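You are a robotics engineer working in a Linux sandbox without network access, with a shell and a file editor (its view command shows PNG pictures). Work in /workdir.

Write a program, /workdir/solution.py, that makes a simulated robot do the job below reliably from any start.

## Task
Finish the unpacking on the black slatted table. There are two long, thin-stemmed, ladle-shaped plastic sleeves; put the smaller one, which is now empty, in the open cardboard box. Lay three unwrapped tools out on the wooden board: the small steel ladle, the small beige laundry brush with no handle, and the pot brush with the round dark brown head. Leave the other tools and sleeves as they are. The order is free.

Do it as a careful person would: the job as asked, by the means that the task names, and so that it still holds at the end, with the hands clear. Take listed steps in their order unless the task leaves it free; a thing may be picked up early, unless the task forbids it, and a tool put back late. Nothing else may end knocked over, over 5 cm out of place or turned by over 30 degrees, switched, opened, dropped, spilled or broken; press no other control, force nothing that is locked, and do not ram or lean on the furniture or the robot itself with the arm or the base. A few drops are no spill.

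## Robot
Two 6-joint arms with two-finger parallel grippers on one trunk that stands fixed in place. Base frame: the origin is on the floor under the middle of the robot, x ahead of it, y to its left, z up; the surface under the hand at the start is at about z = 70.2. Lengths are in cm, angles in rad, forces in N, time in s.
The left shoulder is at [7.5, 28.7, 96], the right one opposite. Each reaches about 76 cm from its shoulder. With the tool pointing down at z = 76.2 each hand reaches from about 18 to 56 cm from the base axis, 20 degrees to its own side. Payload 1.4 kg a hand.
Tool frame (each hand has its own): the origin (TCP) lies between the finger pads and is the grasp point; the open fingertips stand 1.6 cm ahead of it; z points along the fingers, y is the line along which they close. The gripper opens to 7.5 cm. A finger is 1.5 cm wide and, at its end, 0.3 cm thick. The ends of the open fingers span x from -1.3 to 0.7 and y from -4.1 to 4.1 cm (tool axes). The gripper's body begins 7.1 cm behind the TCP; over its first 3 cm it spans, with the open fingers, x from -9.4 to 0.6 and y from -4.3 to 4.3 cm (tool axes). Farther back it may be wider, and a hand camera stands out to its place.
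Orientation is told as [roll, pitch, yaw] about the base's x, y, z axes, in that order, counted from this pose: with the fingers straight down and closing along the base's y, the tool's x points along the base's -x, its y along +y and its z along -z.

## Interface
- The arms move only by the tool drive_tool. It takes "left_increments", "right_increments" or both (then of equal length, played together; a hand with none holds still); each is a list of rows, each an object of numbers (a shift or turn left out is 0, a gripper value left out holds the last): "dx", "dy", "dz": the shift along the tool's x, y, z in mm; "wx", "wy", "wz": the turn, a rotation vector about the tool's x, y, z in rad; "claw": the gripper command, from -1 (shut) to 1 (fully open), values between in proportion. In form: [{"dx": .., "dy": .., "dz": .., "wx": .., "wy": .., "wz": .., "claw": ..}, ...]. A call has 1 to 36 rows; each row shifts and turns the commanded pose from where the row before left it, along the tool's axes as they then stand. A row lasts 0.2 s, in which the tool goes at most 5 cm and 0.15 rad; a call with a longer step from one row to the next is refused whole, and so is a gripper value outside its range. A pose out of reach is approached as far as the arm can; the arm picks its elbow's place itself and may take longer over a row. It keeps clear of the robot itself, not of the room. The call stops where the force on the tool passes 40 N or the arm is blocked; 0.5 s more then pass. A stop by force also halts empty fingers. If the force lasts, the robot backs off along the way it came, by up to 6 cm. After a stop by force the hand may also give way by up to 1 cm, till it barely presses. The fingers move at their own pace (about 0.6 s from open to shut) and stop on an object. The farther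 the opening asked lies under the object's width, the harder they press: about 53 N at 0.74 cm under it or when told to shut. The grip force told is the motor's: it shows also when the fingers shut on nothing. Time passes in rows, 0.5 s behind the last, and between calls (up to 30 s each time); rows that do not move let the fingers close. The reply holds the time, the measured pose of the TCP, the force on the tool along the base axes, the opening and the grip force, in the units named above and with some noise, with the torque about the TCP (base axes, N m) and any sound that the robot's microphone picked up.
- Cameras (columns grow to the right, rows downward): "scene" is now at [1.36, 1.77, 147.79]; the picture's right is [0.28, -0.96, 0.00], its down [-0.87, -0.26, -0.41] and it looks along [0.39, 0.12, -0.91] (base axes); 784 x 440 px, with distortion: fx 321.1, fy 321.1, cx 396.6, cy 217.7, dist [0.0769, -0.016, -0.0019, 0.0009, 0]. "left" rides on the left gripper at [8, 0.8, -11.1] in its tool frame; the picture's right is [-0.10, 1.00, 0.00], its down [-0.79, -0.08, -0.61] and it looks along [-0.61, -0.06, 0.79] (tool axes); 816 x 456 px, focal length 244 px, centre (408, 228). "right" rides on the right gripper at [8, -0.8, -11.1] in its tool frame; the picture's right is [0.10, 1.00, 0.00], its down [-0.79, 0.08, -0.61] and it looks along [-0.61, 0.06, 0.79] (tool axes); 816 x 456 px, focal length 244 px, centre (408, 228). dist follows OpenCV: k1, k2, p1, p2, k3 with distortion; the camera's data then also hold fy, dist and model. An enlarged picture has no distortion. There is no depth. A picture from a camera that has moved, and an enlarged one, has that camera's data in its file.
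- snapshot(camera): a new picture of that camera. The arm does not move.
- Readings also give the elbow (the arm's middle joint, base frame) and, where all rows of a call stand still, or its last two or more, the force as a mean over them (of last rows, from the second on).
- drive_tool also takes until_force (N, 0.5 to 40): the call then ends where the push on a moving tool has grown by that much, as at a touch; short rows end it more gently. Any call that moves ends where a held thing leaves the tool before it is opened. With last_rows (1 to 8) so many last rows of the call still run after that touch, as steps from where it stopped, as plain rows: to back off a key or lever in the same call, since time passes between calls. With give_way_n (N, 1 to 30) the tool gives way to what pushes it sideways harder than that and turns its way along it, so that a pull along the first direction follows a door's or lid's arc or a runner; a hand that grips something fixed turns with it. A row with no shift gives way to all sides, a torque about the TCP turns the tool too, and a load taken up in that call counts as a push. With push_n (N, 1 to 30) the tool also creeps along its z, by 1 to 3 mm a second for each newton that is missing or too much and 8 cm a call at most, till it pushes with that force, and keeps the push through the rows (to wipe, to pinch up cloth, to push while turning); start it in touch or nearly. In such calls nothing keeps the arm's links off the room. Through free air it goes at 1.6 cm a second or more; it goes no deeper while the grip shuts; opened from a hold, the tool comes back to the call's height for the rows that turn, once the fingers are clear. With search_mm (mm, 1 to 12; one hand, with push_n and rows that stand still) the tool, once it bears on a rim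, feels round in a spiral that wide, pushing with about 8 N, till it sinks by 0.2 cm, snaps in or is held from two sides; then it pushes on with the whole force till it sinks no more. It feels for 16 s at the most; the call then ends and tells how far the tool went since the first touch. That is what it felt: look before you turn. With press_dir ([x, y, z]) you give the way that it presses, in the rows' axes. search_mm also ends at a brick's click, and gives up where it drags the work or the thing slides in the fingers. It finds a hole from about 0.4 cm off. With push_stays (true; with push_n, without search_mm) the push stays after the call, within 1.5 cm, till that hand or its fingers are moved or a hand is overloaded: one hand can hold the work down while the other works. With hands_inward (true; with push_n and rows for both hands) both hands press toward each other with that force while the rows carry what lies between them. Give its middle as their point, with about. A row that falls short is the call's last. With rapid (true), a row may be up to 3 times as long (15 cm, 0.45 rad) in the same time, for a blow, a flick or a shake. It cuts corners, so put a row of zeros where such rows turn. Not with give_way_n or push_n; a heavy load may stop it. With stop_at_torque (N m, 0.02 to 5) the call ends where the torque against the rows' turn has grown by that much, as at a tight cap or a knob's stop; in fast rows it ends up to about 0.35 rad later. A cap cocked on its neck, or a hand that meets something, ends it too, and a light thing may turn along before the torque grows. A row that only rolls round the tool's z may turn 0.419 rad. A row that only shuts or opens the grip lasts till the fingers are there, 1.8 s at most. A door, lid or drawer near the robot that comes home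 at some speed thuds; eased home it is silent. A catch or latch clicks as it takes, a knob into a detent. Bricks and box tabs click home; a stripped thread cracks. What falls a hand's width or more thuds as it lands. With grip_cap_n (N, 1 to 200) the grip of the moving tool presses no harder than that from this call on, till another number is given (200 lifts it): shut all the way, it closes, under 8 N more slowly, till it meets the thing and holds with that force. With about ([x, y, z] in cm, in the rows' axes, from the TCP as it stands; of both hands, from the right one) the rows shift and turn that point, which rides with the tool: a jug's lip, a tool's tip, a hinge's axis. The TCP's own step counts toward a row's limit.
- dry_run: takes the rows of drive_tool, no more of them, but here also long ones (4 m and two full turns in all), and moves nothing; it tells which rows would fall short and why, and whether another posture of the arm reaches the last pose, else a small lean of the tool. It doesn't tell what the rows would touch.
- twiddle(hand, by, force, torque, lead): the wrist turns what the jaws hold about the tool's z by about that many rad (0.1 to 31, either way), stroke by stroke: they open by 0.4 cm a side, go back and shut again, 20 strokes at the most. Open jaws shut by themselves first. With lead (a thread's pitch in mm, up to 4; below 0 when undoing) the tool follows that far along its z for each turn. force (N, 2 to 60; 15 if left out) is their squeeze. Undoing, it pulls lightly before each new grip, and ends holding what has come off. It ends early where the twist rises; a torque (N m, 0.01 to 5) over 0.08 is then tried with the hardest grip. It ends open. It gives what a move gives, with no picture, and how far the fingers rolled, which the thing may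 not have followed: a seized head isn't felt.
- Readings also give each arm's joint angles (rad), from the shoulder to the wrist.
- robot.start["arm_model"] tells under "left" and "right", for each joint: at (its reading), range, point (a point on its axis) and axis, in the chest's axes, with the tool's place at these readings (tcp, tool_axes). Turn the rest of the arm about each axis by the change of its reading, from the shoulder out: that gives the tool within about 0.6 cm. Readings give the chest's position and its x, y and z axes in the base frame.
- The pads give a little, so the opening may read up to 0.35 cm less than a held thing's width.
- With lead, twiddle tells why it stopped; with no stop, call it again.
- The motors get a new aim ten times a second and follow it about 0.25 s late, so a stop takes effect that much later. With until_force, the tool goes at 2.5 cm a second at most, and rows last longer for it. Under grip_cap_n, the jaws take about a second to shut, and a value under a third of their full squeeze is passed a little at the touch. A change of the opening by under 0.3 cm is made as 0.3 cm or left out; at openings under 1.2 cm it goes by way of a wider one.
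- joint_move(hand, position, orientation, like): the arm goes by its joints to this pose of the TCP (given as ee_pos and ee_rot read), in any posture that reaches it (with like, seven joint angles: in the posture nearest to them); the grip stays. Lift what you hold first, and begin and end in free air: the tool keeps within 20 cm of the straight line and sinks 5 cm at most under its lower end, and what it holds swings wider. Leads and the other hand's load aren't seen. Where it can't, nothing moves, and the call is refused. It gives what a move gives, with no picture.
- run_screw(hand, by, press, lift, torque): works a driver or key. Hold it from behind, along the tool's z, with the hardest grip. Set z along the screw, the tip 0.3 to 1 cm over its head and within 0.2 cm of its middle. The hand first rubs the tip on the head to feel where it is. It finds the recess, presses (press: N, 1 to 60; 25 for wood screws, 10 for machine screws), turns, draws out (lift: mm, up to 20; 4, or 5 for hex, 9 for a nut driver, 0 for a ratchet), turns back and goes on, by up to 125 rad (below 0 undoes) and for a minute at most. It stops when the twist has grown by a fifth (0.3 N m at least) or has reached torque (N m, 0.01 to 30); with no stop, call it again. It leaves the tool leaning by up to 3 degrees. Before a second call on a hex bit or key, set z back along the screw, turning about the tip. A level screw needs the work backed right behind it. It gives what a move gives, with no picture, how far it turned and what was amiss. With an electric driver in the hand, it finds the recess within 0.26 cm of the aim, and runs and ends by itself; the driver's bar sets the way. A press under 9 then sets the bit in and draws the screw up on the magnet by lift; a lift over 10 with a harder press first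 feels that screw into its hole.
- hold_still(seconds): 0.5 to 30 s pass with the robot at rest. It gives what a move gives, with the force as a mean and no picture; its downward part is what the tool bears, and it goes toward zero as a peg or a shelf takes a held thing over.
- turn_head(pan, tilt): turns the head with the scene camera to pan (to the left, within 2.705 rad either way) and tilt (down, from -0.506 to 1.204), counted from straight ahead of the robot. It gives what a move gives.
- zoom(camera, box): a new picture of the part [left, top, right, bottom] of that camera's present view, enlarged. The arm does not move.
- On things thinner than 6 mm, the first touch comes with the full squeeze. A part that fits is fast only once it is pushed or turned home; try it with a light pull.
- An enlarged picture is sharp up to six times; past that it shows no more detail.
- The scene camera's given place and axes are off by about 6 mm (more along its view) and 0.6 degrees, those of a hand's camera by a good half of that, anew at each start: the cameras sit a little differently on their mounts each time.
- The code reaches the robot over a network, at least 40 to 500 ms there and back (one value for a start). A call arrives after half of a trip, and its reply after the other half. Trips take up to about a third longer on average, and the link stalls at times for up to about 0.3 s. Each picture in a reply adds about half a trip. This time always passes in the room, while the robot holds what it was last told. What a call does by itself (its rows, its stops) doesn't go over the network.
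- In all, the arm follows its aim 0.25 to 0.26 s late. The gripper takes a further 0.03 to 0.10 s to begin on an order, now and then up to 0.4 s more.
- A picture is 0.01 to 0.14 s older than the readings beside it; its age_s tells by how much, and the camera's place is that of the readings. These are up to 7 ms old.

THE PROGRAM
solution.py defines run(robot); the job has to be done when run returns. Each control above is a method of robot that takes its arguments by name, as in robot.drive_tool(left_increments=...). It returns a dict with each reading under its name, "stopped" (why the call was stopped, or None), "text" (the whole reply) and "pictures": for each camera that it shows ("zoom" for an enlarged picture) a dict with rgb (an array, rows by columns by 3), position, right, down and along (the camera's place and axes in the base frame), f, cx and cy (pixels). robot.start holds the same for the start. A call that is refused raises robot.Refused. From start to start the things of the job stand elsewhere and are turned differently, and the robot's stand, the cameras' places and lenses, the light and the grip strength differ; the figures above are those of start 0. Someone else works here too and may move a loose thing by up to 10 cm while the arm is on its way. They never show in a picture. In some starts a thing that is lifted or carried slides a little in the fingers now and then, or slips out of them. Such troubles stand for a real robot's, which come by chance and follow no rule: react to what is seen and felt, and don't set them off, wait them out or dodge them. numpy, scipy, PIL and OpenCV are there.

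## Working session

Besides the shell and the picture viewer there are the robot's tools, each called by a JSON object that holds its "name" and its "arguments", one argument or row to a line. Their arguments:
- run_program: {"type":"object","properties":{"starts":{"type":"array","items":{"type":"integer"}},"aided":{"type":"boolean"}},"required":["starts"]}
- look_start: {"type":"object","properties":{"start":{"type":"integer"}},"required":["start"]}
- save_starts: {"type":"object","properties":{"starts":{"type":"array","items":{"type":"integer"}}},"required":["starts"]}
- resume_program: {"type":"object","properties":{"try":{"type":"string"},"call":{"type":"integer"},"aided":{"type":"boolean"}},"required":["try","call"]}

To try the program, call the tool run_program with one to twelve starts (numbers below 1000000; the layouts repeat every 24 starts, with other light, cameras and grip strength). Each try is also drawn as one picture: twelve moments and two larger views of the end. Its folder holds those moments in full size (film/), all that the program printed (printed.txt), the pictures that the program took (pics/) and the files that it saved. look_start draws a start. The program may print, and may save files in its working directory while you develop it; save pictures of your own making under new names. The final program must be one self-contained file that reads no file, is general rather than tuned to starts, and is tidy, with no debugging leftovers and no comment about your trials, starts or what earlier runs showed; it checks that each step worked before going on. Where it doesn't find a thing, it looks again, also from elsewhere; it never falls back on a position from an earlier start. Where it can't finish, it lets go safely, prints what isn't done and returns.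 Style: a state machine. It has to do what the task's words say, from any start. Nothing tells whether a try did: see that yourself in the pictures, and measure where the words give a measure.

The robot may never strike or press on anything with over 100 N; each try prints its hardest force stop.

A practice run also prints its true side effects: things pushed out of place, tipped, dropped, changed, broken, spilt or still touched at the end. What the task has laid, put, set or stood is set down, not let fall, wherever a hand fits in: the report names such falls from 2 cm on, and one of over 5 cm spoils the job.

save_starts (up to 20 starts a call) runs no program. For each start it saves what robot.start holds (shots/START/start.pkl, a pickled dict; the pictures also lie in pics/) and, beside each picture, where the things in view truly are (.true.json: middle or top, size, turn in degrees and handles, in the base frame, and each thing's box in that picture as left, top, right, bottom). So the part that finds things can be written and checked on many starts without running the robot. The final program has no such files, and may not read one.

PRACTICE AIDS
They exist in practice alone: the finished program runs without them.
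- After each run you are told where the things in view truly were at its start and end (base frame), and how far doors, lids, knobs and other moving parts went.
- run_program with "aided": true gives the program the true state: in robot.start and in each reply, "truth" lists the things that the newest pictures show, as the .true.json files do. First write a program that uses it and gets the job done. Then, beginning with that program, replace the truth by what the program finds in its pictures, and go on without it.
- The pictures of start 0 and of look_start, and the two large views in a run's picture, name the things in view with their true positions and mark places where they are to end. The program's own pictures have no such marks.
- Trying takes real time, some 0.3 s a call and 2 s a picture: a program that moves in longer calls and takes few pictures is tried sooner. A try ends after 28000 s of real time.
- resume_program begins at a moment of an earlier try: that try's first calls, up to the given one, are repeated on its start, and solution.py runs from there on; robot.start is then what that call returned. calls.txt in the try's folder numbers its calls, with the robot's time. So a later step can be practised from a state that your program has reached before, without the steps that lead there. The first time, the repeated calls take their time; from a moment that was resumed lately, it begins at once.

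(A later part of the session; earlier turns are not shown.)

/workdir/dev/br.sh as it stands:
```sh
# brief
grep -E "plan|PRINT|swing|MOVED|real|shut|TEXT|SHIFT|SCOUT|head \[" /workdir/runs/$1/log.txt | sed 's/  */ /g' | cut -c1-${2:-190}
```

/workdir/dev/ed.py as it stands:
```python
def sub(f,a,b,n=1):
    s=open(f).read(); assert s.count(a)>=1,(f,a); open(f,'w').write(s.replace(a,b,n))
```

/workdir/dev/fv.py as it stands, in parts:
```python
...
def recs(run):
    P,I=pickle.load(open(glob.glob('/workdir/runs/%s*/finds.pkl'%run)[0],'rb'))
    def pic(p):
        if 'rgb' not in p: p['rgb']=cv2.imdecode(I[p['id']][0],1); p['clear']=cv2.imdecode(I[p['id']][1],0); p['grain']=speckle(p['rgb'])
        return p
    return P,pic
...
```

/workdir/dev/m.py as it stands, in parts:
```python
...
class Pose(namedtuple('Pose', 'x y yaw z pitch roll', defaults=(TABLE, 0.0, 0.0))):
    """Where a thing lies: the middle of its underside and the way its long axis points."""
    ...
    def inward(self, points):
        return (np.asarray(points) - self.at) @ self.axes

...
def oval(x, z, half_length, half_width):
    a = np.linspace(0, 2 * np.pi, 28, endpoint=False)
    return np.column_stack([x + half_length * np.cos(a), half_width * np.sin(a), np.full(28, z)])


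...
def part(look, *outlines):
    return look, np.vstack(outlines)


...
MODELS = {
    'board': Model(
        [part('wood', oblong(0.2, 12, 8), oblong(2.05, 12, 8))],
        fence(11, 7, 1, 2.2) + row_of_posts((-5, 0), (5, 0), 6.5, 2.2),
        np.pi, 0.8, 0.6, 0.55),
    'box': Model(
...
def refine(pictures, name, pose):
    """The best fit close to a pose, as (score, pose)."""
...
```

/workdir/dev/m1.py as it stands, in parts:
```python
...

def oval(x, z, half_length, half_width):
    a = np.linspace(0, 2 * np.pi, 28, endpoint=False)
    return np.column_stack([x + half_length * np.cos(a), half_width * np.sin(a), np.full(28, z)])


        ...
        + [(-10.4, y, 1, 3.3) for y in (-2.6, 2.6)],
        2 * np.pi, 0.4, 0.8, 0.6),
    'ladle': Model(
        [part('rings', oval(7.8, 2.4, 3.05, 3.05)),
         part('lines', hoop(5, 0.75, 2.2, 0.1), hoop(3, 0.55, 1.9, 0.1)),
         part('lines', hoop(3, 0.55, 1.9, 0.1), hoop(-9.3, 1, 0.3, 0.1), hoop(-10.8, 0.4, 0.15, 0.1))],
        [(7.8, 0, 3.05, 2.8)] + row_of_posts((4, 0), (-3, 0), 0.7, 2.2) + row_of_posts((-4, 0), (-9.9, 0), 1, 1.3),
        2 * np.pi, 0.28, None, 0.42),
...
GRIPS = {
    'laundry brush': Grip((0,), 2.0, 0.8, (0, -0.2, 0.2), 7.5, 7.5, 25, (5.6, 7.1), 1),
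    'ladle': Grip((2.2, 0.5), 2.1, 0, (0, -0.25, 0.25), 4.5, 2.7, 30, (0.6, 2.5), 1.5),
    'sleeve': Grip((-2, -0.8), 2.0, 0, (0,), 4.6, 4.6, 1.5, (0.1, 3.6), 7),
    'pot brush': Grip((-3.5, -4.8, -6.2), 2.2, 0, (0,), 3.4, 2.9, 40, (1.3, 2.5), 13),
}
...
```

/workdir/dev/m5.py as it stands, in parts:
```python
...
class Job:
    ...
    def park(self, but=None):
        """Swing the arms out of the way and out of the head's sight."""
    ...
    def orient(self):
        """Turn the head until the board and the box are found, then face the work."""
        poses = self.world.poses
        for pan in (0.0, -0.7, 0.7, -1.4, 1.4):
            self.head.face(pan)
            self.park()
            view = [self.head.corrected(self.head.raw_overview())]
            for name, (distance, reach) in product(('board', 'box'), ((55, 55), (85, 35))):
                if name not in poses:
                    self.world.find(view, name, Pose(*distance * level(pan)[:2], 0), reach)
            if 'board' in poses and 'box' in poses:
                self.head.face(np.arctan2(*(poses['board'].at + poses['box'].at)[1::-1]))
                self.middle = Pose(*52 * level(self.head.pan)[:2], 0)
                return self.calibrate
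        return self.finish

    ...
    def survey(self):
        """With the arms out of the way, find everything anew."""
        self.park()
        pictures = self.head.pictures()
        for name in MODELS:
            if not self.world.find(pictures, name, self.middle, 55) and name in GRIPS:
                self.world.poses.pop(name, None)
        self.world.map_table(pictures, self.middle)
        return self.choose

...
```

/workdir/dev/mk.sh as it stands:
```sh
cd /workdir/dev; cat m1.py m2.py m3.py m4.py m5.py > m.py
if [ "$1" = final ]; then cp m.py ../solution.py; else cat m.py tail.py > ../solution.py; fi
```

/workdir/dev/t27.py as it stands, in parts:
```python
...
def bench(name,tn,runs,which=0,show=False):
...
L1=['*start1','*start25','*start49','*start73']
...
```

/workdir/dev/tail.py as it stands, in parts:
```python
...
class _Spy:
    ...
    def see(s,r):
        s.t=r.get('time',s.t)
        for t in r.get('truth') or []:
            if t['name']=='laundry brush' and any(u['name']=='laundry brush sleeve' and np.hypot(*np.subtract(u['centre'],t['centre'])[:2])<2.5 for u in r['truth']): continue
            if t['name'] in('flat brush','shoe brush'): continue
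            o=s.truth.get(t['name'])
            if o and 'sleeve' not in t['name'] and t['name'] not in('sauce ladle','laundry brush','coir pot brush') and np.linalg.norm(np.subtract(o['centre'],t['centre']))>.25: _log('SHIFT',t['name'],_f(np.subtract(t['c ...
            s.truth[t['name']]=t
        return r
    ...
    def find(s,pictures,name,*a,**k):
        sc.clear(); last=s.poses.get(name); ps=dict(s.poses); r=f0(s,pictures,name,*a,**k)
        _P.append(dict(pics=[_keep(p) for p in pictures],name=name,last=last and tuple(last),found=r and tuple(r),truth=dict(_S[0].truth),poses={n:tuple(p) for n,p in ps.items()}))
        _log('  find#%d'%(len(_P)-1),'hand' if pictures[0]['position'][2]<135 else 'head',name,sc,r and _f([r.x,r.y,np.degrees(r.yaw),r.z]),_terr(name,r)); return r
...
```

View /workdir/pics/a.png

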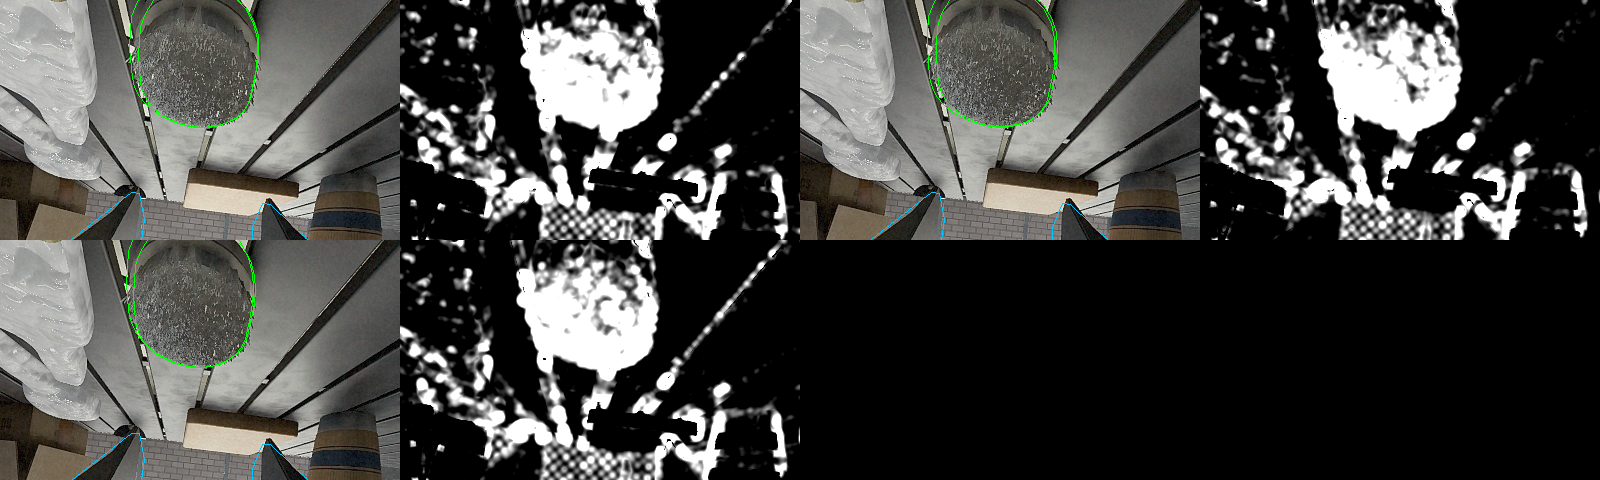

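```bash
cd /workdir/dev && cat > e17.py <<'E'
from ed import sub
sub('m5.py','''            if not self.world.find(pictures, name, self.middle, 55) and name in GRIPS:
''','''            lenience = 0.05 if self.scouted[name] else 0.0
            if not self.world.find(pictures, name, self.middle, 55, lenience) and name in GRIPS:
''')
sub('m5.py','''            self.park()
        return self.choose

    # -- deciding''','''            self.park()
        return self.survey

    # -- deciding''')
sub('tail.py',"""            if t['name'] in('flat brush','shoe brush'): continue
""","""            if t['name'] in('flat brush','shoe brush'): continue
""")
E
python3 e17.py; sh mk.sh; python3 -c "import m"
```

```text
(no output)
```

{"name": "run_program", "arguments": {
  "starts": [25,49,73,97],
  "aided": true
}}

```text
start 25: the program ran to its end; ended at 958 s after 277 calls; force stops 0; side effects: none; picture: runs/055_start25/film.png
truly, at the start (base frame, cm): sauce ladle sleeve middle [45.0, -40.1, 70.9]; dispatch carton middle [48.7, -76.2, 76.7], turned -128.0 degrees; sauce ladle middle [71.6, -58.3, 70.5], turned 134.0 degrees; wooden board middle [76.4, -36.8, 71.3], turned 135.0 degrees; laundry brush middle [47.9, -20.4, 71.4], turned -36.0 degrees; coir pot brush middle [10.8, -49.1, 74.6], turned 151.0 degrees; nylon pot brush middle [17.9, -46.0, 73.9], turned 139.0 degrees; ladle sleeve middle [26.4, -30.2, 71.1]; laundry brush sleeve middle [33.0, -27.5, 71.8]; wok turner middle [17.7, -36.0, 71.1], turned 145.0 degrees; laundry brush middle [32.6, -27.2, 71.4], turned 137.0 degrees; sisal pot brush middle [18.2, -44.2, 71.9], turned 144.0 degrees; skimmer middle [16.7, -41.0, 71.3], turned 150.0 degrees; shoe brush middle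 [22.9, -15.1, 71.9], turned 126.0 degrees; shoe brush sleeve middle [24.7, -13.8, 71.4]; red-handled pot brush middle [13.7, -49.2, 71.6], turned 156.0 degrees
truly, at the end (base frame, cm): sauce ladle sleeve middle [51.2, -76.4, 71.7]; dispatch carton middle [48.7, -76.2, 76.7], turned -128.0 degrees; sauce ladle middle [71.6, -58.3, 70.5], turned 134.0 degrees; wooden board middle [76.4, -36.8, 71.3], turned 135.0 degrees; laundry brush middle [47.9, -20.4, 71.4], turned -36.0 degrees; coir pot brush middle [8.8, -49.0, 74.5], turned 142.0 degrees; red-handled pot brush middle [13.4, -49.1, 71.6], turned 155.0 degrees; nylon pot brush middle [17.9, -46.0, 73.9], turned 139.0 degrees; sisal pot brush middle [18.2, -44.2, 71.9], turned 144.0 degrees; skimmer middle [16.7, -41.0, 71.3], turned 150.0 degrees; wok turner middle [17.7, -36.0, 71.1], turned 145.0 degrees
Interrupted in grasp: the fingers closed to 0.0 cm on the pot brush
Interrupted in align: the hand does not see the ladle
Interrupted in align: the hand does not see the ladle
Interrupted in align: the hand does not see the ladle
Interrupted in align: the hand does not see the ladle
Interrupted in align: the hand does not see the ladle
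Interrupted in align: the hand does not see the ladle
Interrupted in align: the hand does not see the ladle
Interrupted in grasp: the fingers closed to 0.0 cm on the pot brush
Interrupted in grasp: the fingers closed to 0.0 cm on the pot brush
Interrupted in grasp: the fingers closed to 0.0 cm on the pot brush
Not done: laundry brush, ladle, pot brush.

start 49: the program ran to its end; ended at 570 s after 248 calls; force stops 0; side effects: none; picture: runs/055_start49/film.png
truly, at the start (base frame, cm): sauce ladle sleeve middle [45.0, -40.1, 70.9]; dispatch carton middle [48.7, -76.2, 76.7], turned -128.0 degrees; sauce ladle middle [71.6, -58.3, 70.5], turned 134.0 degrees; wooden board middle [76.4, -36.8, 71.3], turned 135.0 degrees; laundry brush middle [47.9, -20.4, 71.4], turned -36.0 degrees; coir pot brush middle [10.8, -49.1, 74.6], turned 151.0 degrees; nylon pot brush middle [17.9, -46.0, 73.9], turned 139.0 degrees; skimmer middle [16.7, -41.0, 71.3], turned 150.0 degrees; sisal pot brush middle [18.2, -44.2, 71.9], turned 144.0 degrees; laundry brush sleeve middle [33.0, -27.5, 71.8]; laundry brush middle [32.6, -27.2, 71.4], turned 137.0 degrees; ladle sleeve middle [26.4, -30.2, 71.1]; wok turner middle [17.7, -36.0, 71.1], turned 145.0 degrees; red-handled pot brush middle [13.7, -49.2, 71.6], turned 156.0 degrees; flat brush middle [43.8, -29.6, 71.5], turned 124.0 degrees; flat brush sleeve middle [44.0, -29.9, 71.0]
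truly, at the end (base frame, cm): sauce ladle sleeve middle [52.3, -76.7, 72.0]; dispatch carton middle [48.4, -76.0, 76.7], turned -128.0 degrees; sauce ladle middle [71.6, -58.3, 70.5], turned 134.0 degrees; wooden board middle [76.4, -36.8, 71.3], turned 135.0 degrees; laundry brush middle [68.6, -35.6, 73.6], turned -11.0 degrees; coir pot brush middle [77.3, -42.1, 74.0], turned -15.0 degrees; red-handled pot brush middle [13.7, -49.2, 71.6], turned 156.0 degrees; nylon pot brush middle [17.9, -46.0, 73.9], turned 139.0 degrees; sisal pot brush middle [18.2, -44.2, 71.9], turned 144.0 degrees; skimmer middle [16.7, -41.0, 71.3], turned 150.0 degrees; wok turner middle [17.7, -36.0, 71.1], turned 145.0 degrees
Interrupted in carry: stopped in row 11 (right hand): the held thing left the tool; the commanded pose is now the measured one
Not done: ladle.

start 73: the program ran to its end; ended at 1057 s after 361 calls; force stops 0; side effects: none; picture: runs/055_start73/film.png
truly, at the start (base frame, cm): sauce ladle sleeve middle [45.0, -40.1, 70.9]; dispatch carton middle [48.7, -76.2, 76.7], turned -128.0 degrees; sauce ladle middle [71.6, -58.3, 70.5], turned 134.0 degrees; wooden board middle [76.4, -36.8, 71.3], turned 135.0 degrees; laundry brush middle [47.9, -20.4, 71.4], turned -36.0 degrees; coir pot brush middle [10.8, -49.1, 74.6], turned 151.0 degrees; laundry brush sleeve middle [33.0, -27.5, 71.8]; ladle sleeve middle [26.4, -30.2, 71.1]; laundry brush middle [32.6, -27.2, 71.4], turned 137.0 degrees; nylon pot brush middle [17.9, -46.0, 73.9], turned 139.0 degrees; wok turner middle [17.7, -36.0, 71.1], turned 145.0 degrees; skimmer middle [16.7, -41.0, 71.3], turned 150.0 degrees; sisal pot brush middle [18.2, -44.2, 71.9],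 turned 144.0 degrees; shoe brush middle [22.9, -15.1, 71.9], turned 126.0 degrees; shoe brush sleeve middle [24.7, -13.8, 71.4]; flat brush middle [43.8, -29.6, 71.5], turned 124.0 degrees
truly, at the end (base frame, cm): sauce ladle sleeve middle [44.8, -42.9, 71.7]; dispatch carton middle [48.6, -75.7, 76.7], turned -127.0 degrees; sauce ladle middle [71.6, -58.3, 70.5], turned 134.0 degrees; wooden board middle [76.4, -36.8, 71.3], turned 135.0 degrees; laundry brush middle [47.9, -20.4, 71.4], turned -36.0 degrees; coir pot brush middle [74.1, -41.5, 74.0], turned -29.0 degrees; red-handled pot brush middle [13.7, -49.1, 71.6], turned 156.0 degrees; nylon pot brush middle [17.9, -46.0, 73.9], turned 139.0 degrees; sisal pot brush middle [18.2, -44.2, 71.9], turned 144.0 degrees; skimmer middle [16.7, -41.0, 71.3], turned 150.0 degrees; wok turner middle [17.7, -36.0, 71.1], turned 145.0 degrees
Interrupted in align: the hand does not see the ladle
Interrupted in align: the hand does not see the ladle
Interrupted in align: the hand does not see the ladle
Interrupted in align: the hand does not see the ladle
Interrupted in align: the hand does not see the ladle
Interrupted in align: the hand does not see the ladle
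Interrupted in align: the hand does not see the ladle
Interrupted in align: the hand does not see the ladle
Interrupted in set_down: the sleeve does not come down to its place
Interrupted in set_down: the sleeve does not come down to its place
Not done: laundry brush, ladle.

start 97: the program ran to its end; ended at 750 s after 297 calls; force stops 0; side effects: none; picture: runs/055_start97/film.png
truly, at the start (base frame, cm): sauce ladle sleeve middle [45.0, -40.1, 70.9]; dispatch carton middle [48.7, -76.2, 76.7], turned -128.0 degrees; sauce ladle middle [71.6, -58.3, 70.5], turned 134.0 degrees; wooden board middle [76.4, -36.8, 71.3], turned 135.0 degrees; laundry brush middle [47.9, -20.4, 71.4], turned -36.0 degrees; coir pot brush middle [10.8, -49.1, 74.6], turned 151.0 degrees; ladle sleeve middle [26.4, -30.2, 71.1]; laundry brush sleeve middle [33.0, -27.5, 71.8]; laundry brush middle [32.6, -27.2, 71.4], turned 137.0 degrees; nylon pot brush middle [17.9, -46.0, 73.9], turned 139.0 degrees; wok turner middle [17.7, -36.0, 71.1], turned 145.0 degrees; sisal pot brush middle [18.2, -44.2, 71.9], turned 144.0 degrees; skimmer middle [16.7, -41.0, 71.3], turned 150.0 degrees; shoe brush middle [22.9, -15.1, 71.9], turned 126.0 degrees; shoe brush sleeve middle [24.7, -13.8, 71.4]; flat brush middle [43.8, -29.6, 71.5], turned 124.0 degrees
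truly, at the end (base frame, cm): sauce ladle sleeve middle [50.1, -76.4, 71.9]; dispatch carton middle [48.3, -75.9, 76.7], turned -128.0 degrees; sauce ladle middle [71.6, -58.3, 70.5], turned 134.0 degrees; wooden board middle [76.4, -36.8, 71.3], turned 135.0 degrees; laundry brush middle [73.4, -29.2, 73.6], turned 2.0 degrees; coir pot brush middle [74.7, -41.6, 74.0], turned -26.0 degrees; red-handled pot brush middle [13.7, -49.1, 71.6], turned 157.0 degrees; nylon pot brush middle [17.9, -46.0, 73.9], turned 139.0 degrees; sisal pot brush middle [18.2, -44.2, 71.9], turned 144.0 degrees; skimmer middle [16.7, -41.0, 71.3], turned 150.0 degrees; wok turner middle [17.7, -36.0, 71.1], turned 145.0 degrees
Interrupted in carry: stopped in row 31 (right hand): the held thing left the tool; the commanded pose is now the measured one
Interrupted in grasp: the fingers closed to 0.0 cm on the laundry brush
Interrupted in align: the hand does not see the ladle
Interrupted in align: the hand does not see the ladle
Interrupted in align: the hand does not see the ladle
Not done: ladle.
```

```bash
cd /workdir/dev; for s in 25 49 73 97; do echo "=== $s"; grep -E "head \[" ../runs/055_start$s/log.txt | cut -c1-220; grep -E "find#.* head" ../runs/055_start$s/log.txt | sed -n '5,13p' | sed 's/  */ /g' | cut -c1-130;  grep -E "plan" ../runs/055_start$s/log.txt | sed 's/  */ /g' | cut -c1-130 | uniq -f2 | head -12; grep -E "hand ladle" ../runs/055_start$s/log.txt | sed 's/  */ /g' | cut -c1-110 | head -7; done
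```

```text
=== 25
 15  41.8   head [0.0 0.0 0.2] [-0.19 0.17 -0.08] left[0.00 0.00 -0.35][-0.0 0.0 -0.0]0.00 right[0.00 0.01 -0.63][1.5 3.0 -1.8]-0.00 boarderr [0.0 -0.5 -0.3] boxerr [0.3 -0.2 -0.6]
 14 41.8 find#4 head board [0.89] [77.1 -37.4 135.4 70.2] err [0.7 -0.6 0.4]
 15 41.8 find#5 head box [0.78] [49.4 -76.9 51.1 70.2] err [0.7 -0.7 -0.9]
 20 41.8 find#7 head board [0.87] [76.3 -37.2 134.7 70.2] err [-0.1 -0.4 -0.3]
 20 41.8 find#8 head box [0.73] [48.9 -76.5 51.4 70.2] err [0.2 -0.3 -0.6]
 20 41.8 find#9 head cup [0.7] [74.0 -17.9 0.0 70.2] err [0.1 -0.6 0.8]
 20 41.8 find#10 head sleeve [0.83] [45.7 -40.9 138.4 70.2] err [0.9 -1.0 -0.3]
 20 41.8 find#11 head ladle [0.41] None 
 20 41.8 find#12 head laundry brush [0.56] None 
 20 41.8 find#13 head pot brush [0.26] None 
 20 41.8 plan sleeve right merit -0.65 place -2.0 head 180 lean 0 -> [50.4 -77.7 -143.0 70.8] cpu 2.6
 60 186.2 plan pot brush right merit 0.80 place -3.5 head 180 lean -20 -> [56.0 -15.0 -45.0 70.2] cpu 6.0
 79 228.6 plan ladle right merit -0.07 place 2.2 head 180 lean 50 -> [74.7 -36.8 156.3 72.4] cpu 1.0
 95 288.2 plan ladle right merit -0.07 place 2.2 head 180 lean 50 -> [74.7 -36.8 156.3 72.4] cpu 0.9
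111 348.2 plan ladle right merit -0.07 place 2.2 head 180 lean 50 -> [74.7 -36.8 156.3 72.4] cpu 1.0
137 457.0 plan ladle right merit -0.07 place 2.2 head 180 lean 50 -> [74.7 -36.8 156.3 72.4] cpu 1.1
153 516.7 plan ladle right merit -0.07 place 2.2 head 180 lean 50 -> [74.7 -36.8 156.3 72.4] cpu 1.0
185 632.4 plan ladle right merit -0.07 place 2.2 head 180 lean 50 -> [74.7 -36.8 156.3 72.4] cpu 0.9
206 738.1 plan pot brush right merit 0.80 place -3.5 head 180 lean -20 -> [56.0 -15.0 -45.0 70.2] cpu 5.2
231 826.6 plan pot brush right merit 0.80 place -3.5 head 180 lean -20 -> [56.0 -15.0 -45.0 70.2] cpu 5.3
257 917.4 plan pot brush right merit 0.80 place -3.5 head 180 lean -20 -> [56.0 -15.0 -45.0 70.2] cpu 5.6
 58 168.0 find#26 hand ladle [0.25] None 
 60 186.2 find#29 hand ladle [0.31] None 
 83 268.9 find#40 hand ladle [0.33, 0.33] [71.8 -60.1 132.4 70.2] err [0.2 -1.8 -1.6]
 87 275.7 find#41 hand ladle [0.24, 0.25] None 
 99 328.6 find#49 hand ladle [0.37, 0.37] [72.0 -60.3 132.4 70.2] err [0.4 -2.0 -1.6]
103 335.9 find#50 hand ladle [0.24, 0.28] None 
115 387.7 find#58 hand ladle [0.25, 0.32] [63.0 -64.0 113.3 70.2] err [-8.6 -5.7 -20.7]
=== 49
 15  41.2   head [0.1 0.1 0.2] [-0.18 0.29 -0.08] left[0.00 -0.00 -0.35][0.0 -0.0 0.0]0.00 right[0.04 0.02 -0.55][1.3 2.3 -1.7]-0.00 boarderr [0.4 -0.5 -0.5] boxerr [0.5 0.0 -1.1]
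 14 41.2 find#4 head board [0.91] [77.9 -37.1 135.4 70.2] err [1.5 -0.3 0.4]
 15 41.2 find#5 head box [0.73] [49.9 -76.6 51.1 70.2] err [1.2 -0.4 -0.9]
 20 41.2 find#7 head board [0.91] [76.8 -37.3 134.5 70.2] err [0.4 -0.5 -0.5]
 20 41.2 find#8 head box [0.72] [49.2 -76.4 50.9 70.2] err [0.5 -0.2 -1.1]
 20 41.2 find#9 head cup [0.73] [74.4 -18.0 0.0 70.2] err [0.5 -0.7 0.8]
 20 41.2 find#10 head sleeve [0.77] [45.9 -40.8 138.4 70.2] err [1.2 -0.9 -0.3]
 20 41.2 find#11 head ladle [0.43] [71.7 -58.6 133.4 70.2] err [0.1 -0.3 -0.6]
 20 41.2 find#12 head laundry brush [0.51] None 
 20 41.2 find#13 head pot brush [0.28] None 
 20 41.2 plan sleeve right merit -0.67 place -2.0 head 180 lean 0 -> [51.9 -78.6 -129.1 70.8] cpu 4.6
 39 108.1 plan sleeve right merit -0.63 place -2.0 head 180 lean 0 -> [51.9 -78.6 -129.1 70.8] cpu 0.3
 61 185.6 plan pot brush right merit 0.87 place -3.5 head 180 lean -20 -> [54.0 -15.0 -45.0 70.2] cpu 4.1
 76 237.4 plan pot brush right merit 1.48 place -3.5 head 180 lean -20 -> [58.0 -21.0 -60.0 70.2] cpu 1.9
 93 274.9 plan pot brush right merit 0.76 place -3.5 head 0 lean 50 -> [75.9 -42.0 -24.3 72.4] cpu 1.0
136 373.3 plan laundry brush drag right merit 0.93 place 0.0 head -119 lean 20 -> [50.0 -15.0 133.3 70.2] cpu 1.5
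171 433.8 plan laundry brush right merit 0.61 place 0.0 head 0 lean 50 -> [73.7 -29.3 13.8 72.4] cpu 0.7
178 446.9 plan laundry brush drag right merit 0.93 place 0.0 head -100 lean 20 -> [42.0 -13.0 120.5 70.2] cpu 3.4
209 506.9 plan laundry brush right merit 0.56 place 0.0 head 180 lean 35 -> [68.1 -35.9 161.4 72.4] cpu 0.6
=== 73
 15  41.0   head [-0.0 -0.2 0.3] [0.44 0.02 0.07] left[-0.00 0.00 -0.35][0.0 0.0 -0.0]0.00 right[-0.15 0.09 -0.48][0.6 3.0 -2.4]-0.00 boarderr [-0.1 -0.2 0.1] boxerr [0.3 -0.0 -0.6]
 14 41.0 find#4 head board [0.87] [75.0 -36.1 135.4 70.2] err [-1.4 0.7 0.4]
 15 41.0 find#5 head box [0.68] [47.9 -75.3 51.1 70.2] err [-0.8 0.9 -0.9]
 20 41.0 find#7 head board [0.9] [76.2 -36.9 135.1 70.2] err [-0.2 -0.1 0.1]
 20 41.0 find#8 head box [0.77] [48.8 -76.5 51.4 70.2] err [0.1 -0.3 -0.6]
 20 41.0 find#9 head cup [0.7] [73.7 -17.6 0.0 70.2] err [-0.2 -0.3 0.8]
 20 41.0 find#10 head sleeve [0.51] None 
 20 41.0 find#11 head ladle [0.42] [71.4 -58.4 134.4 70.2] err [-0.2 -0.1 0.4]
 20 41.0 find#12 head laundry brush [0.51] None 
 20 41.0 find#13 head pot brush [0.27] None 
 20 41.0 plan ladle right merit -0.38 place 2.2 head 194 lean 50 -> [74.8 -36.4 160.2 72.4] cpu 1.0
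 36 101.4 plan ladle right merit -0.39 place 2.2 head 194 lean 54 -> [74.5 -36.4 161.8 72.4] cpu 1.0
 51 159.7 plan ladle right merit -0.38 place 2.2 head 194 lean 50 -> [74.8 -36.4 160.2 72.4] cpu 1.0
 67 219.2 plan ladle right merit -0.38 place 2.2 head 194 lean 50 -> [74.5 -36.4 161.8 72.4] cpu 0.8
 83 278.2 plan ladle right merit -0.38 place 2.2 head 194 lean 50 -> [74.5 -36.4 161.8 72.4] cpu 1.0
 99 336.8 plan ladle right merit -0.38 place 2.2 head 194 lean 50 -> [74.5 -36.4 161.8 72.4] cpu 0.9
115 395.6 plan ladle right merit -0.38 place 2.2 head 194 lean 50 -> [74.5 -36.4 161.8 72.4] cpu 1.0
152 561.0 plan pot brush right merit 0.87 place -3.5 head 180 lean -20 -> [56.0 -15.0 -45.0 70.2] cpu 2.2
168 614.1 plan pot brush right merit 1.46 place -3.5 head 180 lean -20 -> [56.0 -23.0 -60.0 70.2] cpu 1.5
185 651.1 plan pot brush right merit 0.76 place -3.5 head 0 lean 50 -> [75.0 -42.5 -30.3 72.4] cpu 0.5
222 731.9 plan pot brush right merit 0.56 place -6.2 head 0 lean 50 -> [74.6 -42.1 -30.5 72.4] cpu 0.4
260 831.5 plan sleeve right merit -0.17 place -2.0 head 180 lean 20 -> [45.2 -75.4 65.7 70.8] cpu 0.6
 24 83.8 find#14 hand ladle [0.39] [71.7 -59.8 133.4 70.2] err [0.1 -1.5 -0.6]
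 28 88.4 find#15 hand ladle [0.23, 0.26] None 
 40 141.6 find#23 hand ladle [0.33, 0.33] [71.6 -59.4 134.4 70.2] err [0.0 -1.1 0.4]
 43 147.0 find#24 hand ladle [0.29, 0.3] None 
 55 200.2 find#32 hand ladle [0.37, 0.37] [71.8 -59.5 133.4 70.2] err [0.2 -1.2 -0.6]
 59 206.5 find#33 hand ladle [0.25, 0.22] None 
 71 259.4 find#41 hand ladle [0.37, 0.37] [71.6 -59.5 133.4 70.2] err [0.0 -1.2 -0.6]
=== 97
 15  44.0   head [-0.1 -0.4 0.2] [0.79 -0.24 0.17] left[-0.00 -0.00 -0.35][0.0 -0.0 0.0]0.00 right[-0.24 0.11 -0.43][0.8 2.7 -2.3]-0.00 boarderr [-0.4 -0.3 -0.1] boxerr [0.1 -0.5 -0.2]
 7 20.7 find#4 head box [0.58] [46.5 -74.8 52.1 70.2] err [-2.2 1.4 0.1]
 14 44.0 find#5 head board [0.8] [73.2 -35.9 135.4 70.2] err [-3.2 0.9 0.4]
 15 44.0 find#6 head box [0.56, 0.56] [46.7 -74.9 52.1 70.2] err [-2.0 1.3 0.1]
 20 44.0 find#8 head board [0.89] [75.8 -37.0 134.9 70.2] err [-0.6 -0.2 -0.1]
 20 44.0 find#9 head box [0.7] [48.6 -76.8 51.8 70.2] err [-0.1 -0.6 -0.2]
 20 44.0 find#10 head cup [0.73] [73.4 -17.7 0.0 70.2] err [-0.5 -0.4 0.8]
 20 44.0 find#11 head sleeve [0.78] [45.2 -41.0 138.4 70.2] err [0.5 -1.1 -0.3]
 20 44.0 find#12 head ladle [0.4] None 
 20 44.0 find#13 head laundry brush [0.63] None 
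 20 44.0 plan sleeve right merit -0.67 place -2.0 head 180 lean 0 -> [51.4 -78.9 -128.2 70.8] cpu 3.9
 38 112.7 plan sleeve right merit -0.63 place -2.0 head 180 lean 0 -> [51.4 -78.9 -128.2 70.8] cpu 0.3
 62 198.4 plan pot brush right merit 0.92 place -3.5 head 180 lean -20 -> [54.0 -15.0 -45.0 70.2] cpu 3.3
 76 252.1 plan pot brush right merit 1.47 place -3.5 head 180 lean -20 -> [58.0 -19.0 -60.0 70.2] cpu 2.8
 93 289.3 plan laundry brush drag right merit 0.93 place 0.0 head -121 lean 20 -> [46.0 -15.0 136.4 70.2] cpu 2.2
114 335.8 plan pot brush right merit 0.76 place -3.5 head 0 lean 50 -> [75.1 -42.1 -26.1 72.4] cpu 1.1
148 410.6 plan pot brush right merit 0.56 place -6.2 head 0 lean 50 -> [75.1 -42.1 -26.1 72.4] cpu 1.0
183 498.7 plan laundry brush right merit 0.46 place 0.0 head 180 lean 46 -> [73.5 -29.9 179.2 72.4] cpu 0.6
210 537.2 plan ladle right merit -0.55 place 0.5 head 194 lean 54 -> [74.4 -36.5 161.7 72.4] cpu 0.7
226 580.0 plan ladle right merit -0.55 place 0.5 head 194 lean 54 -> [74.4 -36.5 161.7 72.4] cpu 1.0
265 692.2 plan laundry brush right merit 0.38 place 0.0 head 180 lean 46 -> [73.3 -29.5 175.0 72.4] cpu 0.6
 60 180.5 find#27 hand ladle [0.27] None 
 62 198.4 find#30 hand ladle [0.34] None 
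214 560.6 find#91 hand ladle [0.32, 0.32] [71.6 -59.8 133.4 70.2] err [0.0 -1.5 -0.6]
218 567.4 find#92 hand ladle [0.29, 0.28] None 
230 604.1 find#100 hand ladle [0.36, 0.36] [71.8 -59.9 132.4 70.2] err [0.2 -1.6 -1.6]
234 610.8 find#101 hand ladle [0.24, 0.24] None 
246 648.4 find#109 hand ladle [0.38, 0.37] [71.7 -60.1 132.4 70.2] err [0.1 -1.8 -1.6]
```

```bash
cd /workdir/dev && python3 fv.py 055_start25 40 41 055_start73 14 15 055_start97 91 92
```

```text
(no output)
```

View /workdir/pics/a.png

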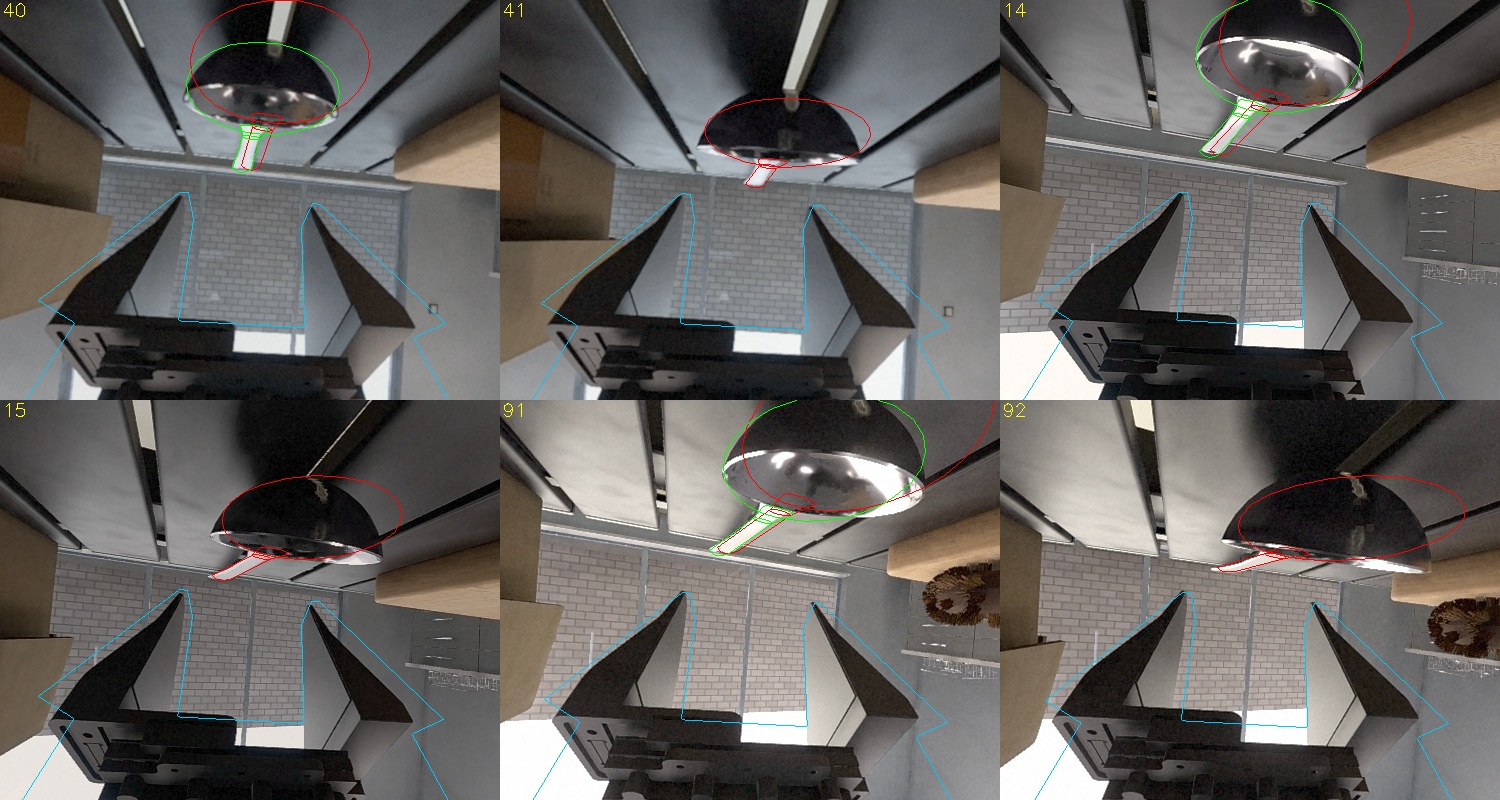

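```bash
cd /workdir/dev && cat > t32.py <<'E'
from fv import *
import m,os
def load(runs):
    H=[];D=[]
    for r in sorted(sum((glob.glob('../runs/%s'%a) for a in runs),[])):
        run=os.path.basename(r); P,pic=recs(run)
        hs=[q for q in P if q['name']=='ladle' and q['pics'][0]['position'][2]<135 and q['found'] and q['last']][:1 if '055' in run else 2]
        ds=[q for q in P if q['name']=='ladle' and len(q['pics'])==5][:1]
        for L,qs in((H,hs),(D,ds)):
            for q in qs:
                t=q['truth']['sauce ladle']; L.append(([pic(p) for p in q['pics']],Pose(*t['centre'][:2],np.radians(t['yaw']))))
    return H,D
sets=[*load(['053*']),*load(['055*'])]
print(q for q in []) if 0 else None
base=MODELS['ladle']
for zc,tilt,xc in eval(sys.argv[1]):
    o=oval(xc,zc,3.05,3.05); o[:,2]+=(o[:,0]-xc)*np.tan(np.radians(tilt))
    MODELS['ladle']=base._replace(parts=[part('rings',o)]+base.parts[1:]); s=''
    for S in sets:
        f=[refine(ps,'ladle',t) for ps,t in S]; e=np.array([t.inward(p.at)[0] for (_,p),(_,t) in zip(f,S)])
        s+=' | %.3f min %.2f along %.1f+-%.1f'%(np.mean([a for a,_ in f]),min(a for a,_ in f),e.mean(),e.std())
    print(zc,tilt,xc,s,flush=True)
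E
(python3 t32.py "[(2.4,0,7.8),(2.6,8,7.8),(2.8,12,7.8),(3.0,16,7.8)]" > o1.txt 2>&1 &  python3 t32.py "[(2.4,8,7.8),(2.4,12,7.8),(2.4,16,7.8),(2.8,8,7.8)]" > o2.txt 2>&1; wait); cat o1.txt o2.txt; python3 - <<'E'
from fv import *
P,pic=recs('055_start25'); print(P[40]['truth']['sauce ladle'])
E
```

```text
2.4 0 7.8  | 0.553 min 0.42 along -0.4+-0.4 | 0.626 min 0.52 along -0.4+-0.4 | 0.348 min 0.33 along -1.2+-0.2 | 0.417 min 0.40 along -0.1+-0.2
2.6 8 7.8  | 0.589 min 0.48 along -0.5+-0.5 | 0.636 min 0.51 along -0.4+-0.3 | 0.431 min 0.39 along -1.2+-0.2 | 0.449 min 0.43 along 0.2+-0.2
2.8 12 7.8  | 0.609 min 0.51 along -0.6+-0.5 | 0.641 min 0.50 along -0.4+-0.4 | 0.458 min 0.41 along -1.1+-0.2 | 0.445 min 0.42 along 0.3+-0.2
3.0 16 7.8  | 0.616 min 0.54 along -0.7+-0.5 | 0.641 min 0.47 along -0.5+-0.4 | 0.395 min 0.32 along -0.8+-0.1 | 0.413 min 0.39 along 0.6+-0.2
2.4 8 7.8  | 0.575 min 0.46 along -0.4+-0.5 | 0.632 min 0.52 along -0.3+-0.4 | 0.390 min 0.35 along -1.5+-0.2 | 0.443 min 0.42 along 0.1+-0.2
2.4 12 7.8  | 0.583 min 0.47 along -0.4+-0.4 | 0.630 min 0.51 along -0.4+-0.3 | 0.391 min 0.35 along -1.6+-0.3 | 0.439 min 0.42 along 0.0+-0.2
2.4 16 7.8  | 0.586 min 0.49 along -0.5+-0.5 | 0.629 min 0.49 along -0.4+-0.3 | 0.354 min 0.30 along -1.3+-0.2 | 0.419 min 0.40 along 0.1+-0.2
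2.8 8 7.8  | 0.599 min 0.49 along -0.6+-0.5 | 0.641 min 0.51 along -0.4+-0.4 | 0.435 min 0.39 along -1.2+-0.2 | 0.444 min 0.42 along 0.3+-0.2
{'name': 'sauce ladle', 'centre': [71.6, -58.3, 70.5], 'size': [21.7, 5.9, 4.2], 'yaw': 134.0, 'tilt': 15, 'foot_top_z': [65.7, 75.4]}
```

```bash
cd /workdir/dev && cat > e18.py <<'E'
from ed import sub
sub('m1.py','''def oval(x, z, half_length, half_width):
    a = np.linspace(0, 2 * np.pi, 28, endpoint=False)
    return np.column_stack([x + half_length * np.cos(a), half_width * np.sin(a), np.full(28, z)])
''','''def oval(x, z, half_length, half_width, rise=0.0):
    a = np.linspace(0, 2 * np.pi, 28, endpoint=False)
    return np.column_stack([x + half_length * np.cos(a), half_width * np.sin(a), z + rise * np.cos(a)])
''')
sub('m1.py',"oval(7.8, 2.4, 3.05, 3.05)","oval(7.8, 2.8, 3.05, 3.05, rise=0.65)")
sub('m1.py',"[(7.8, 0, 3.05, 2.8)]","[(7.8, 0, 3.05, 3.2)]")
E
python3 e18.py; sh mk.sh; cat > t28.py <<'E'
from t27 import *
M=m.MODELS
for a in sys.argv[1:]:
    n,f=a.split(':'); M[n]=M[n]._replace(fill=float(f)); print('FILL',f); bench(n,n,L1+['*start97'],show=True); bench(n,n,['053*'],show=False)
E
(python3 t28.py "laundry brush:0.45" "laundry brush:0.36" > o1.txt 2>&1 &  python3 t28.py sleeve:0.8 sleeve:0.5 > o2.txt 2>&1; wait); cat o1.txt o2.txt
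```

```text
FILL 0.45
   052_start1 0.63 [ 2.1  0.1 -9.6] false 0.51 [ 30. -18.]
   055_start25 0.60 [ 0.4 -0.5 -9.6] false 0.56 [ 28. -18.]
   055_start49 0.59 [ 0.9 -0.4 -9.6] false 0.51 [ 29. -18.]
   055_start73 0.60 [ 0.1 -0.3 -6.6] false 0.51 [ 28. -18.]
   055_start97 0.65 [-0.  -0.5 -0.6] false 0.51 [ 28. -18.]
laundry brush true [0.63 0.6  0.59 0.6  0.65] 
    false [0.51 0.56 0.51 0.51 0.51]
laundry brush true [0.84 0.88 0.86 0.87 0.88 0.9  0.9  0.88 0.87 0.9  0.88 0.82] 
    false [0.55 0.55 0.56 0.57 0.56 0.51 0.52 0.55 0.61 0.56 0.55 0.54]
FILL 0.36
   052_start1 0.63 [ 2.1  0.1 -9.6] false 0.51 [ 30. -18.]
   055_start25 0.60 [ 0.4 -0.5 -9.6] false 0.56 [ 28. -18.]
   055_start49 0.59 [ 0.9 -0.4 -9.6] false 0.51 [ 29. -18.]
   055_start73 0.60 [ 0.1 -0.3 -6.6] false 0.51 [ 28. -18.]
   055_start97 0.65 [-0.  -0.5 -0.6] false 0.51 [ 28. -18.]
laundry brush true [0.63 0.6  0.59 0.6  0.65] 
    false [0.51 0.56 0.51 0.51 0.51]
laundry brush true [0.84 0.88 0.86 0.87 0.88 0.9  0.9  0.88 0.87 0.9  0.88 0.82] 
    false [0.55 0.55 0.56 0.57 0.56 0.51 0.52 0.55 0.61 0.56 0.55 0.54]
FILL 0.8
   052_start1 0.75 [  2.4  -0.8 138.4] false 0.64 [ 27. -30.]
   055_start25 0.83 [  0.7  -0.8 138.4] false 0.67 [ 25. -29.]
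   055_start49 0.76 [  1.   -0.7 138.4] false 0.60 [ 26. -30.]
   055_start73 0.51 [  0.4  -0.7 138.4] false 0.39 [ 25. -30.]
   055_start97 0.78 [  0.2  -0.9 138.4] false 0.65 [ 25. -30.]
sleeve true [0.75 0.83 0.76 0.51 0.78] 
    false [0.64 0.67 0.6  0.39 0.65]
sleeve true [0.75 0.74 0.75 0.76 0.76 0.75 0.74 0.73 0.76 0.74 0.74 0.73] 
    false [0.55 0.49 0.61 0.61 0.54 0.52 0.44 0.54 0.49 0.59 0.52 0.48]
FILL 0.5
   052_start1 0.75 [  2.4  -0.8 138.4] false 0.64 [ 27. -30.]
   055_start25 0.83 [  0.7  -0.8 138.4] false 0.67 [ 25. -29.]
   055_start49 0.76 [  1.   -0.7 138.4] false 0.60 [ 26. -30.]
   055_start73 0.74 [  0.5  -0.7 139.4] false 0.58 [ 25. -30.]
   055_start97 0.78 [  0.2  -0.9 138.4] false 0.65 [ 25. -30.]
sleeve true [0.75 0.83 0.76 0.74 0.78] 
    false [0.64 0.67 0.6  0.58 0.65]
sleeve true [0.75 0.74 0.75 0.76 0.76 0.75 0.74 0.73 0.76 0.74 0.74 0.73] 
    false [0.55 0.49 0.61 0.61 0.54 0.52 0.48 0.54 0.49 0.59 0.52 0.48]
```

```bash
cd /workdir/dev && sed -i "s/        2 \* np.pi, 0.4, 0.8, 0.6),/        2 * np.pi, 0.4, 0.5, 0.6),/" m1.py && sh mk.sh && cat > t28.py <<'E'
from t27 import *
M=m.MODELS; l0=m.looks
for a in sys.argv[1:]:
    def lk(rgb,grain):
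        L=l0(rgb,grain); p,g=L['pale'],L['bristly']; L['x']=eval(a).astype(np.float32); return L
    m.looks=lk; n='laundry brush'; M[n]=M[n]._replace(parts=[('x',M[n].parts[0][1])]); print('LOOK',a); bench(n,n,L1+['*start97'],show=True); bench(n,n,['053*'],show=False); bench(n,n,['053*'],which=-1)
E
(python3 t28.py "np.maximum(p,.8*g)" "p*(.5+.5*g)*1.5" > o1.txt 2>&1 &  python3 t28.py ".7*p+.5*g" "p" > o2.txt 2>&1; wait); cat o1.txt o2.txt
```

```text
LOOK np.maximum(p,.8*g)
   052_start1 0.63 [  2.5  -0.1 -18.6] false 0.47 [ 30. -18.]
   055_start25 0.52 [  1.   -0.7 -21.6] false 0.52 [ 52. -46.]
   055_start49 0.48 [  1.5  -0.6 -21.6] false 0.48 [ 29. -18.]
   055_start73 0.46 [  0.7  -0.5 -30.6] false 0.45 [ 51. -46.]
   055_start97 0.58 [  0.3  -0.6 -18.6] false 0.47 [ 28. -18.]
laundry brush true [0.63 0.52 0.48 0.46 0.58] 
    false [0.47 0.52 0.48 0.45 0.47]
laundry brush true [0.69 0.72 0.72 0.63 0.58 0.64 0.72 0.71 0.6  0.66 0.63 0.65] 
    false [0.66 0.54 0.5  0.52 0.51 0.57 0.5  0.5  0.65 0.57 0.59 0.58]
laundry brush true [0.89 0.78 0.9  0.89 0.9  0.92 0.79 0.92 0.87 0.92 0.9  0.92] 
    false [0.62 0.68 0.63 0.58 0.69 0.63 0.73 0.65 0.59 0.68 0.64 0.59]
LOOK p*(.5+.5*g)*1.5
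   052_start1 0.77 [ 2.3 -0.1  2.4] false 0.46 [ 37. -29.]
   055_start25 0.77 [ 0.7 -0.6 -3.6] false 0.52 [ 52. -47.]
   055_start49 0.71 [ 0.9 -0.4 -9.6] false 0.58 [ 52. -45.]
   055_start73 0.73 [ 0.4 -0.5 -0.6] false 0.56 [ 52. -46.]
   055_start97 0.79 [ 0.2 -0.6  4.4] false 0.57 [ 51. -46.]
laundry brush true [0.77 0.77 0.71 0.73 0.79] 
    false [0.46 0.52 0.58 0.56 0.57]
laundry brush true [0.87 0.85 0.88 0.87 0.9  0.93 0.91 0.9  0.89 0.92 0.9  0.86] 
    false [0.6  0.52 0.59 0.55 0.63 0.59 0.55 0.61 0.67 0.62 0.59 0.59]
laundry brush true [0.9  0.84 0.9  0.9  0.9  0.94 0.83 0.92 0.88 0.93 0.92 0.93] 
    false [0.58 0.52 0.6  0.53 0.62 0.56 0.6  0.56 0.57 0.59 0.62 0.61]
LOOK .7*p+.5*g
   052_start1 0.76 [  2.7  -0.2 -21.6] false 0.46 [23. -8.]
   055_start25 0.74 [ 0.7 -0.6 -3.6] false 0.48 [ 52. -47.]
   055_start49 0.68 [  0.8  -0.2 -21.6] false 0.53 [ 52. -45.]
   055_start73 0.70 [ 0.4 -0.5 -0.6] false 0.50 [ 52. -46.]
   055_start97 0.77 [ 0.2 -0.6 -1.6] false 0.52 [ 51. -45.]
laundry brush true [0.76 0.74 0.68 0.7  0.77] 
    false [0.46 0.48 0.53 0.5  0.52]
laundry brush true [0.83 0.79 0.84 0.79 0.85 0.88 0.88 0.85 0.84 0.89 0.86 0.82] 
    false [0.67 0.49 0.58 0.55 0.6  0.58 0.5  0.55 0.66 0.59 0.66 0.6 ]
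laundry brush true [0.91 0.83 0.9  0.9  0.91 0.93 0.82 0.92 0.89 0.93 0.92 0.93] 
    false [0.62 0.52 0.59 0.6  0.63 0.67 0.59 0.61 0.55 0.67 0.59 0.59]
LOOK p
   052_start1 0.63 [ 2.1  0.1 -9.6] false 0.51 [ 30. -18.]
   055_start25 0.00 None false 0.56 [ 28. -18.]
   055_start49 0.00 None false 0.51 [ 29. -18.]
   055_start73 0.00 None false 0.51 [ 28. -18.]
   055_start97 0.63 [-0.  -0.5 -0.6] false 0.51 [ 28. -18.]
laundry brush true [0.63 0.   0.   0.   0.63] 
    false [0.51 0.56 0.51 0.51 0.51]
laundry brush true [0.84 0.88 0.86 0.87 0.88 0.9  0.9  0.88 0.87 0.9  0.88 0.82] 
    false [0.55 0.55 0.56 0.57 0.56 0.51 0.52 0.55 0.61 0.56 0.55 0.54]
laundry brush true [0.87 0.83 0.87 0.88 0.87 0.92 0.84 0.9  0.85 0.91 0.89 0.91] 
    false [0.62 0.69 0.62 0.58 0.7  0.6  0.73 0.65 0.59 0.68 0.65 0.6 ]
```

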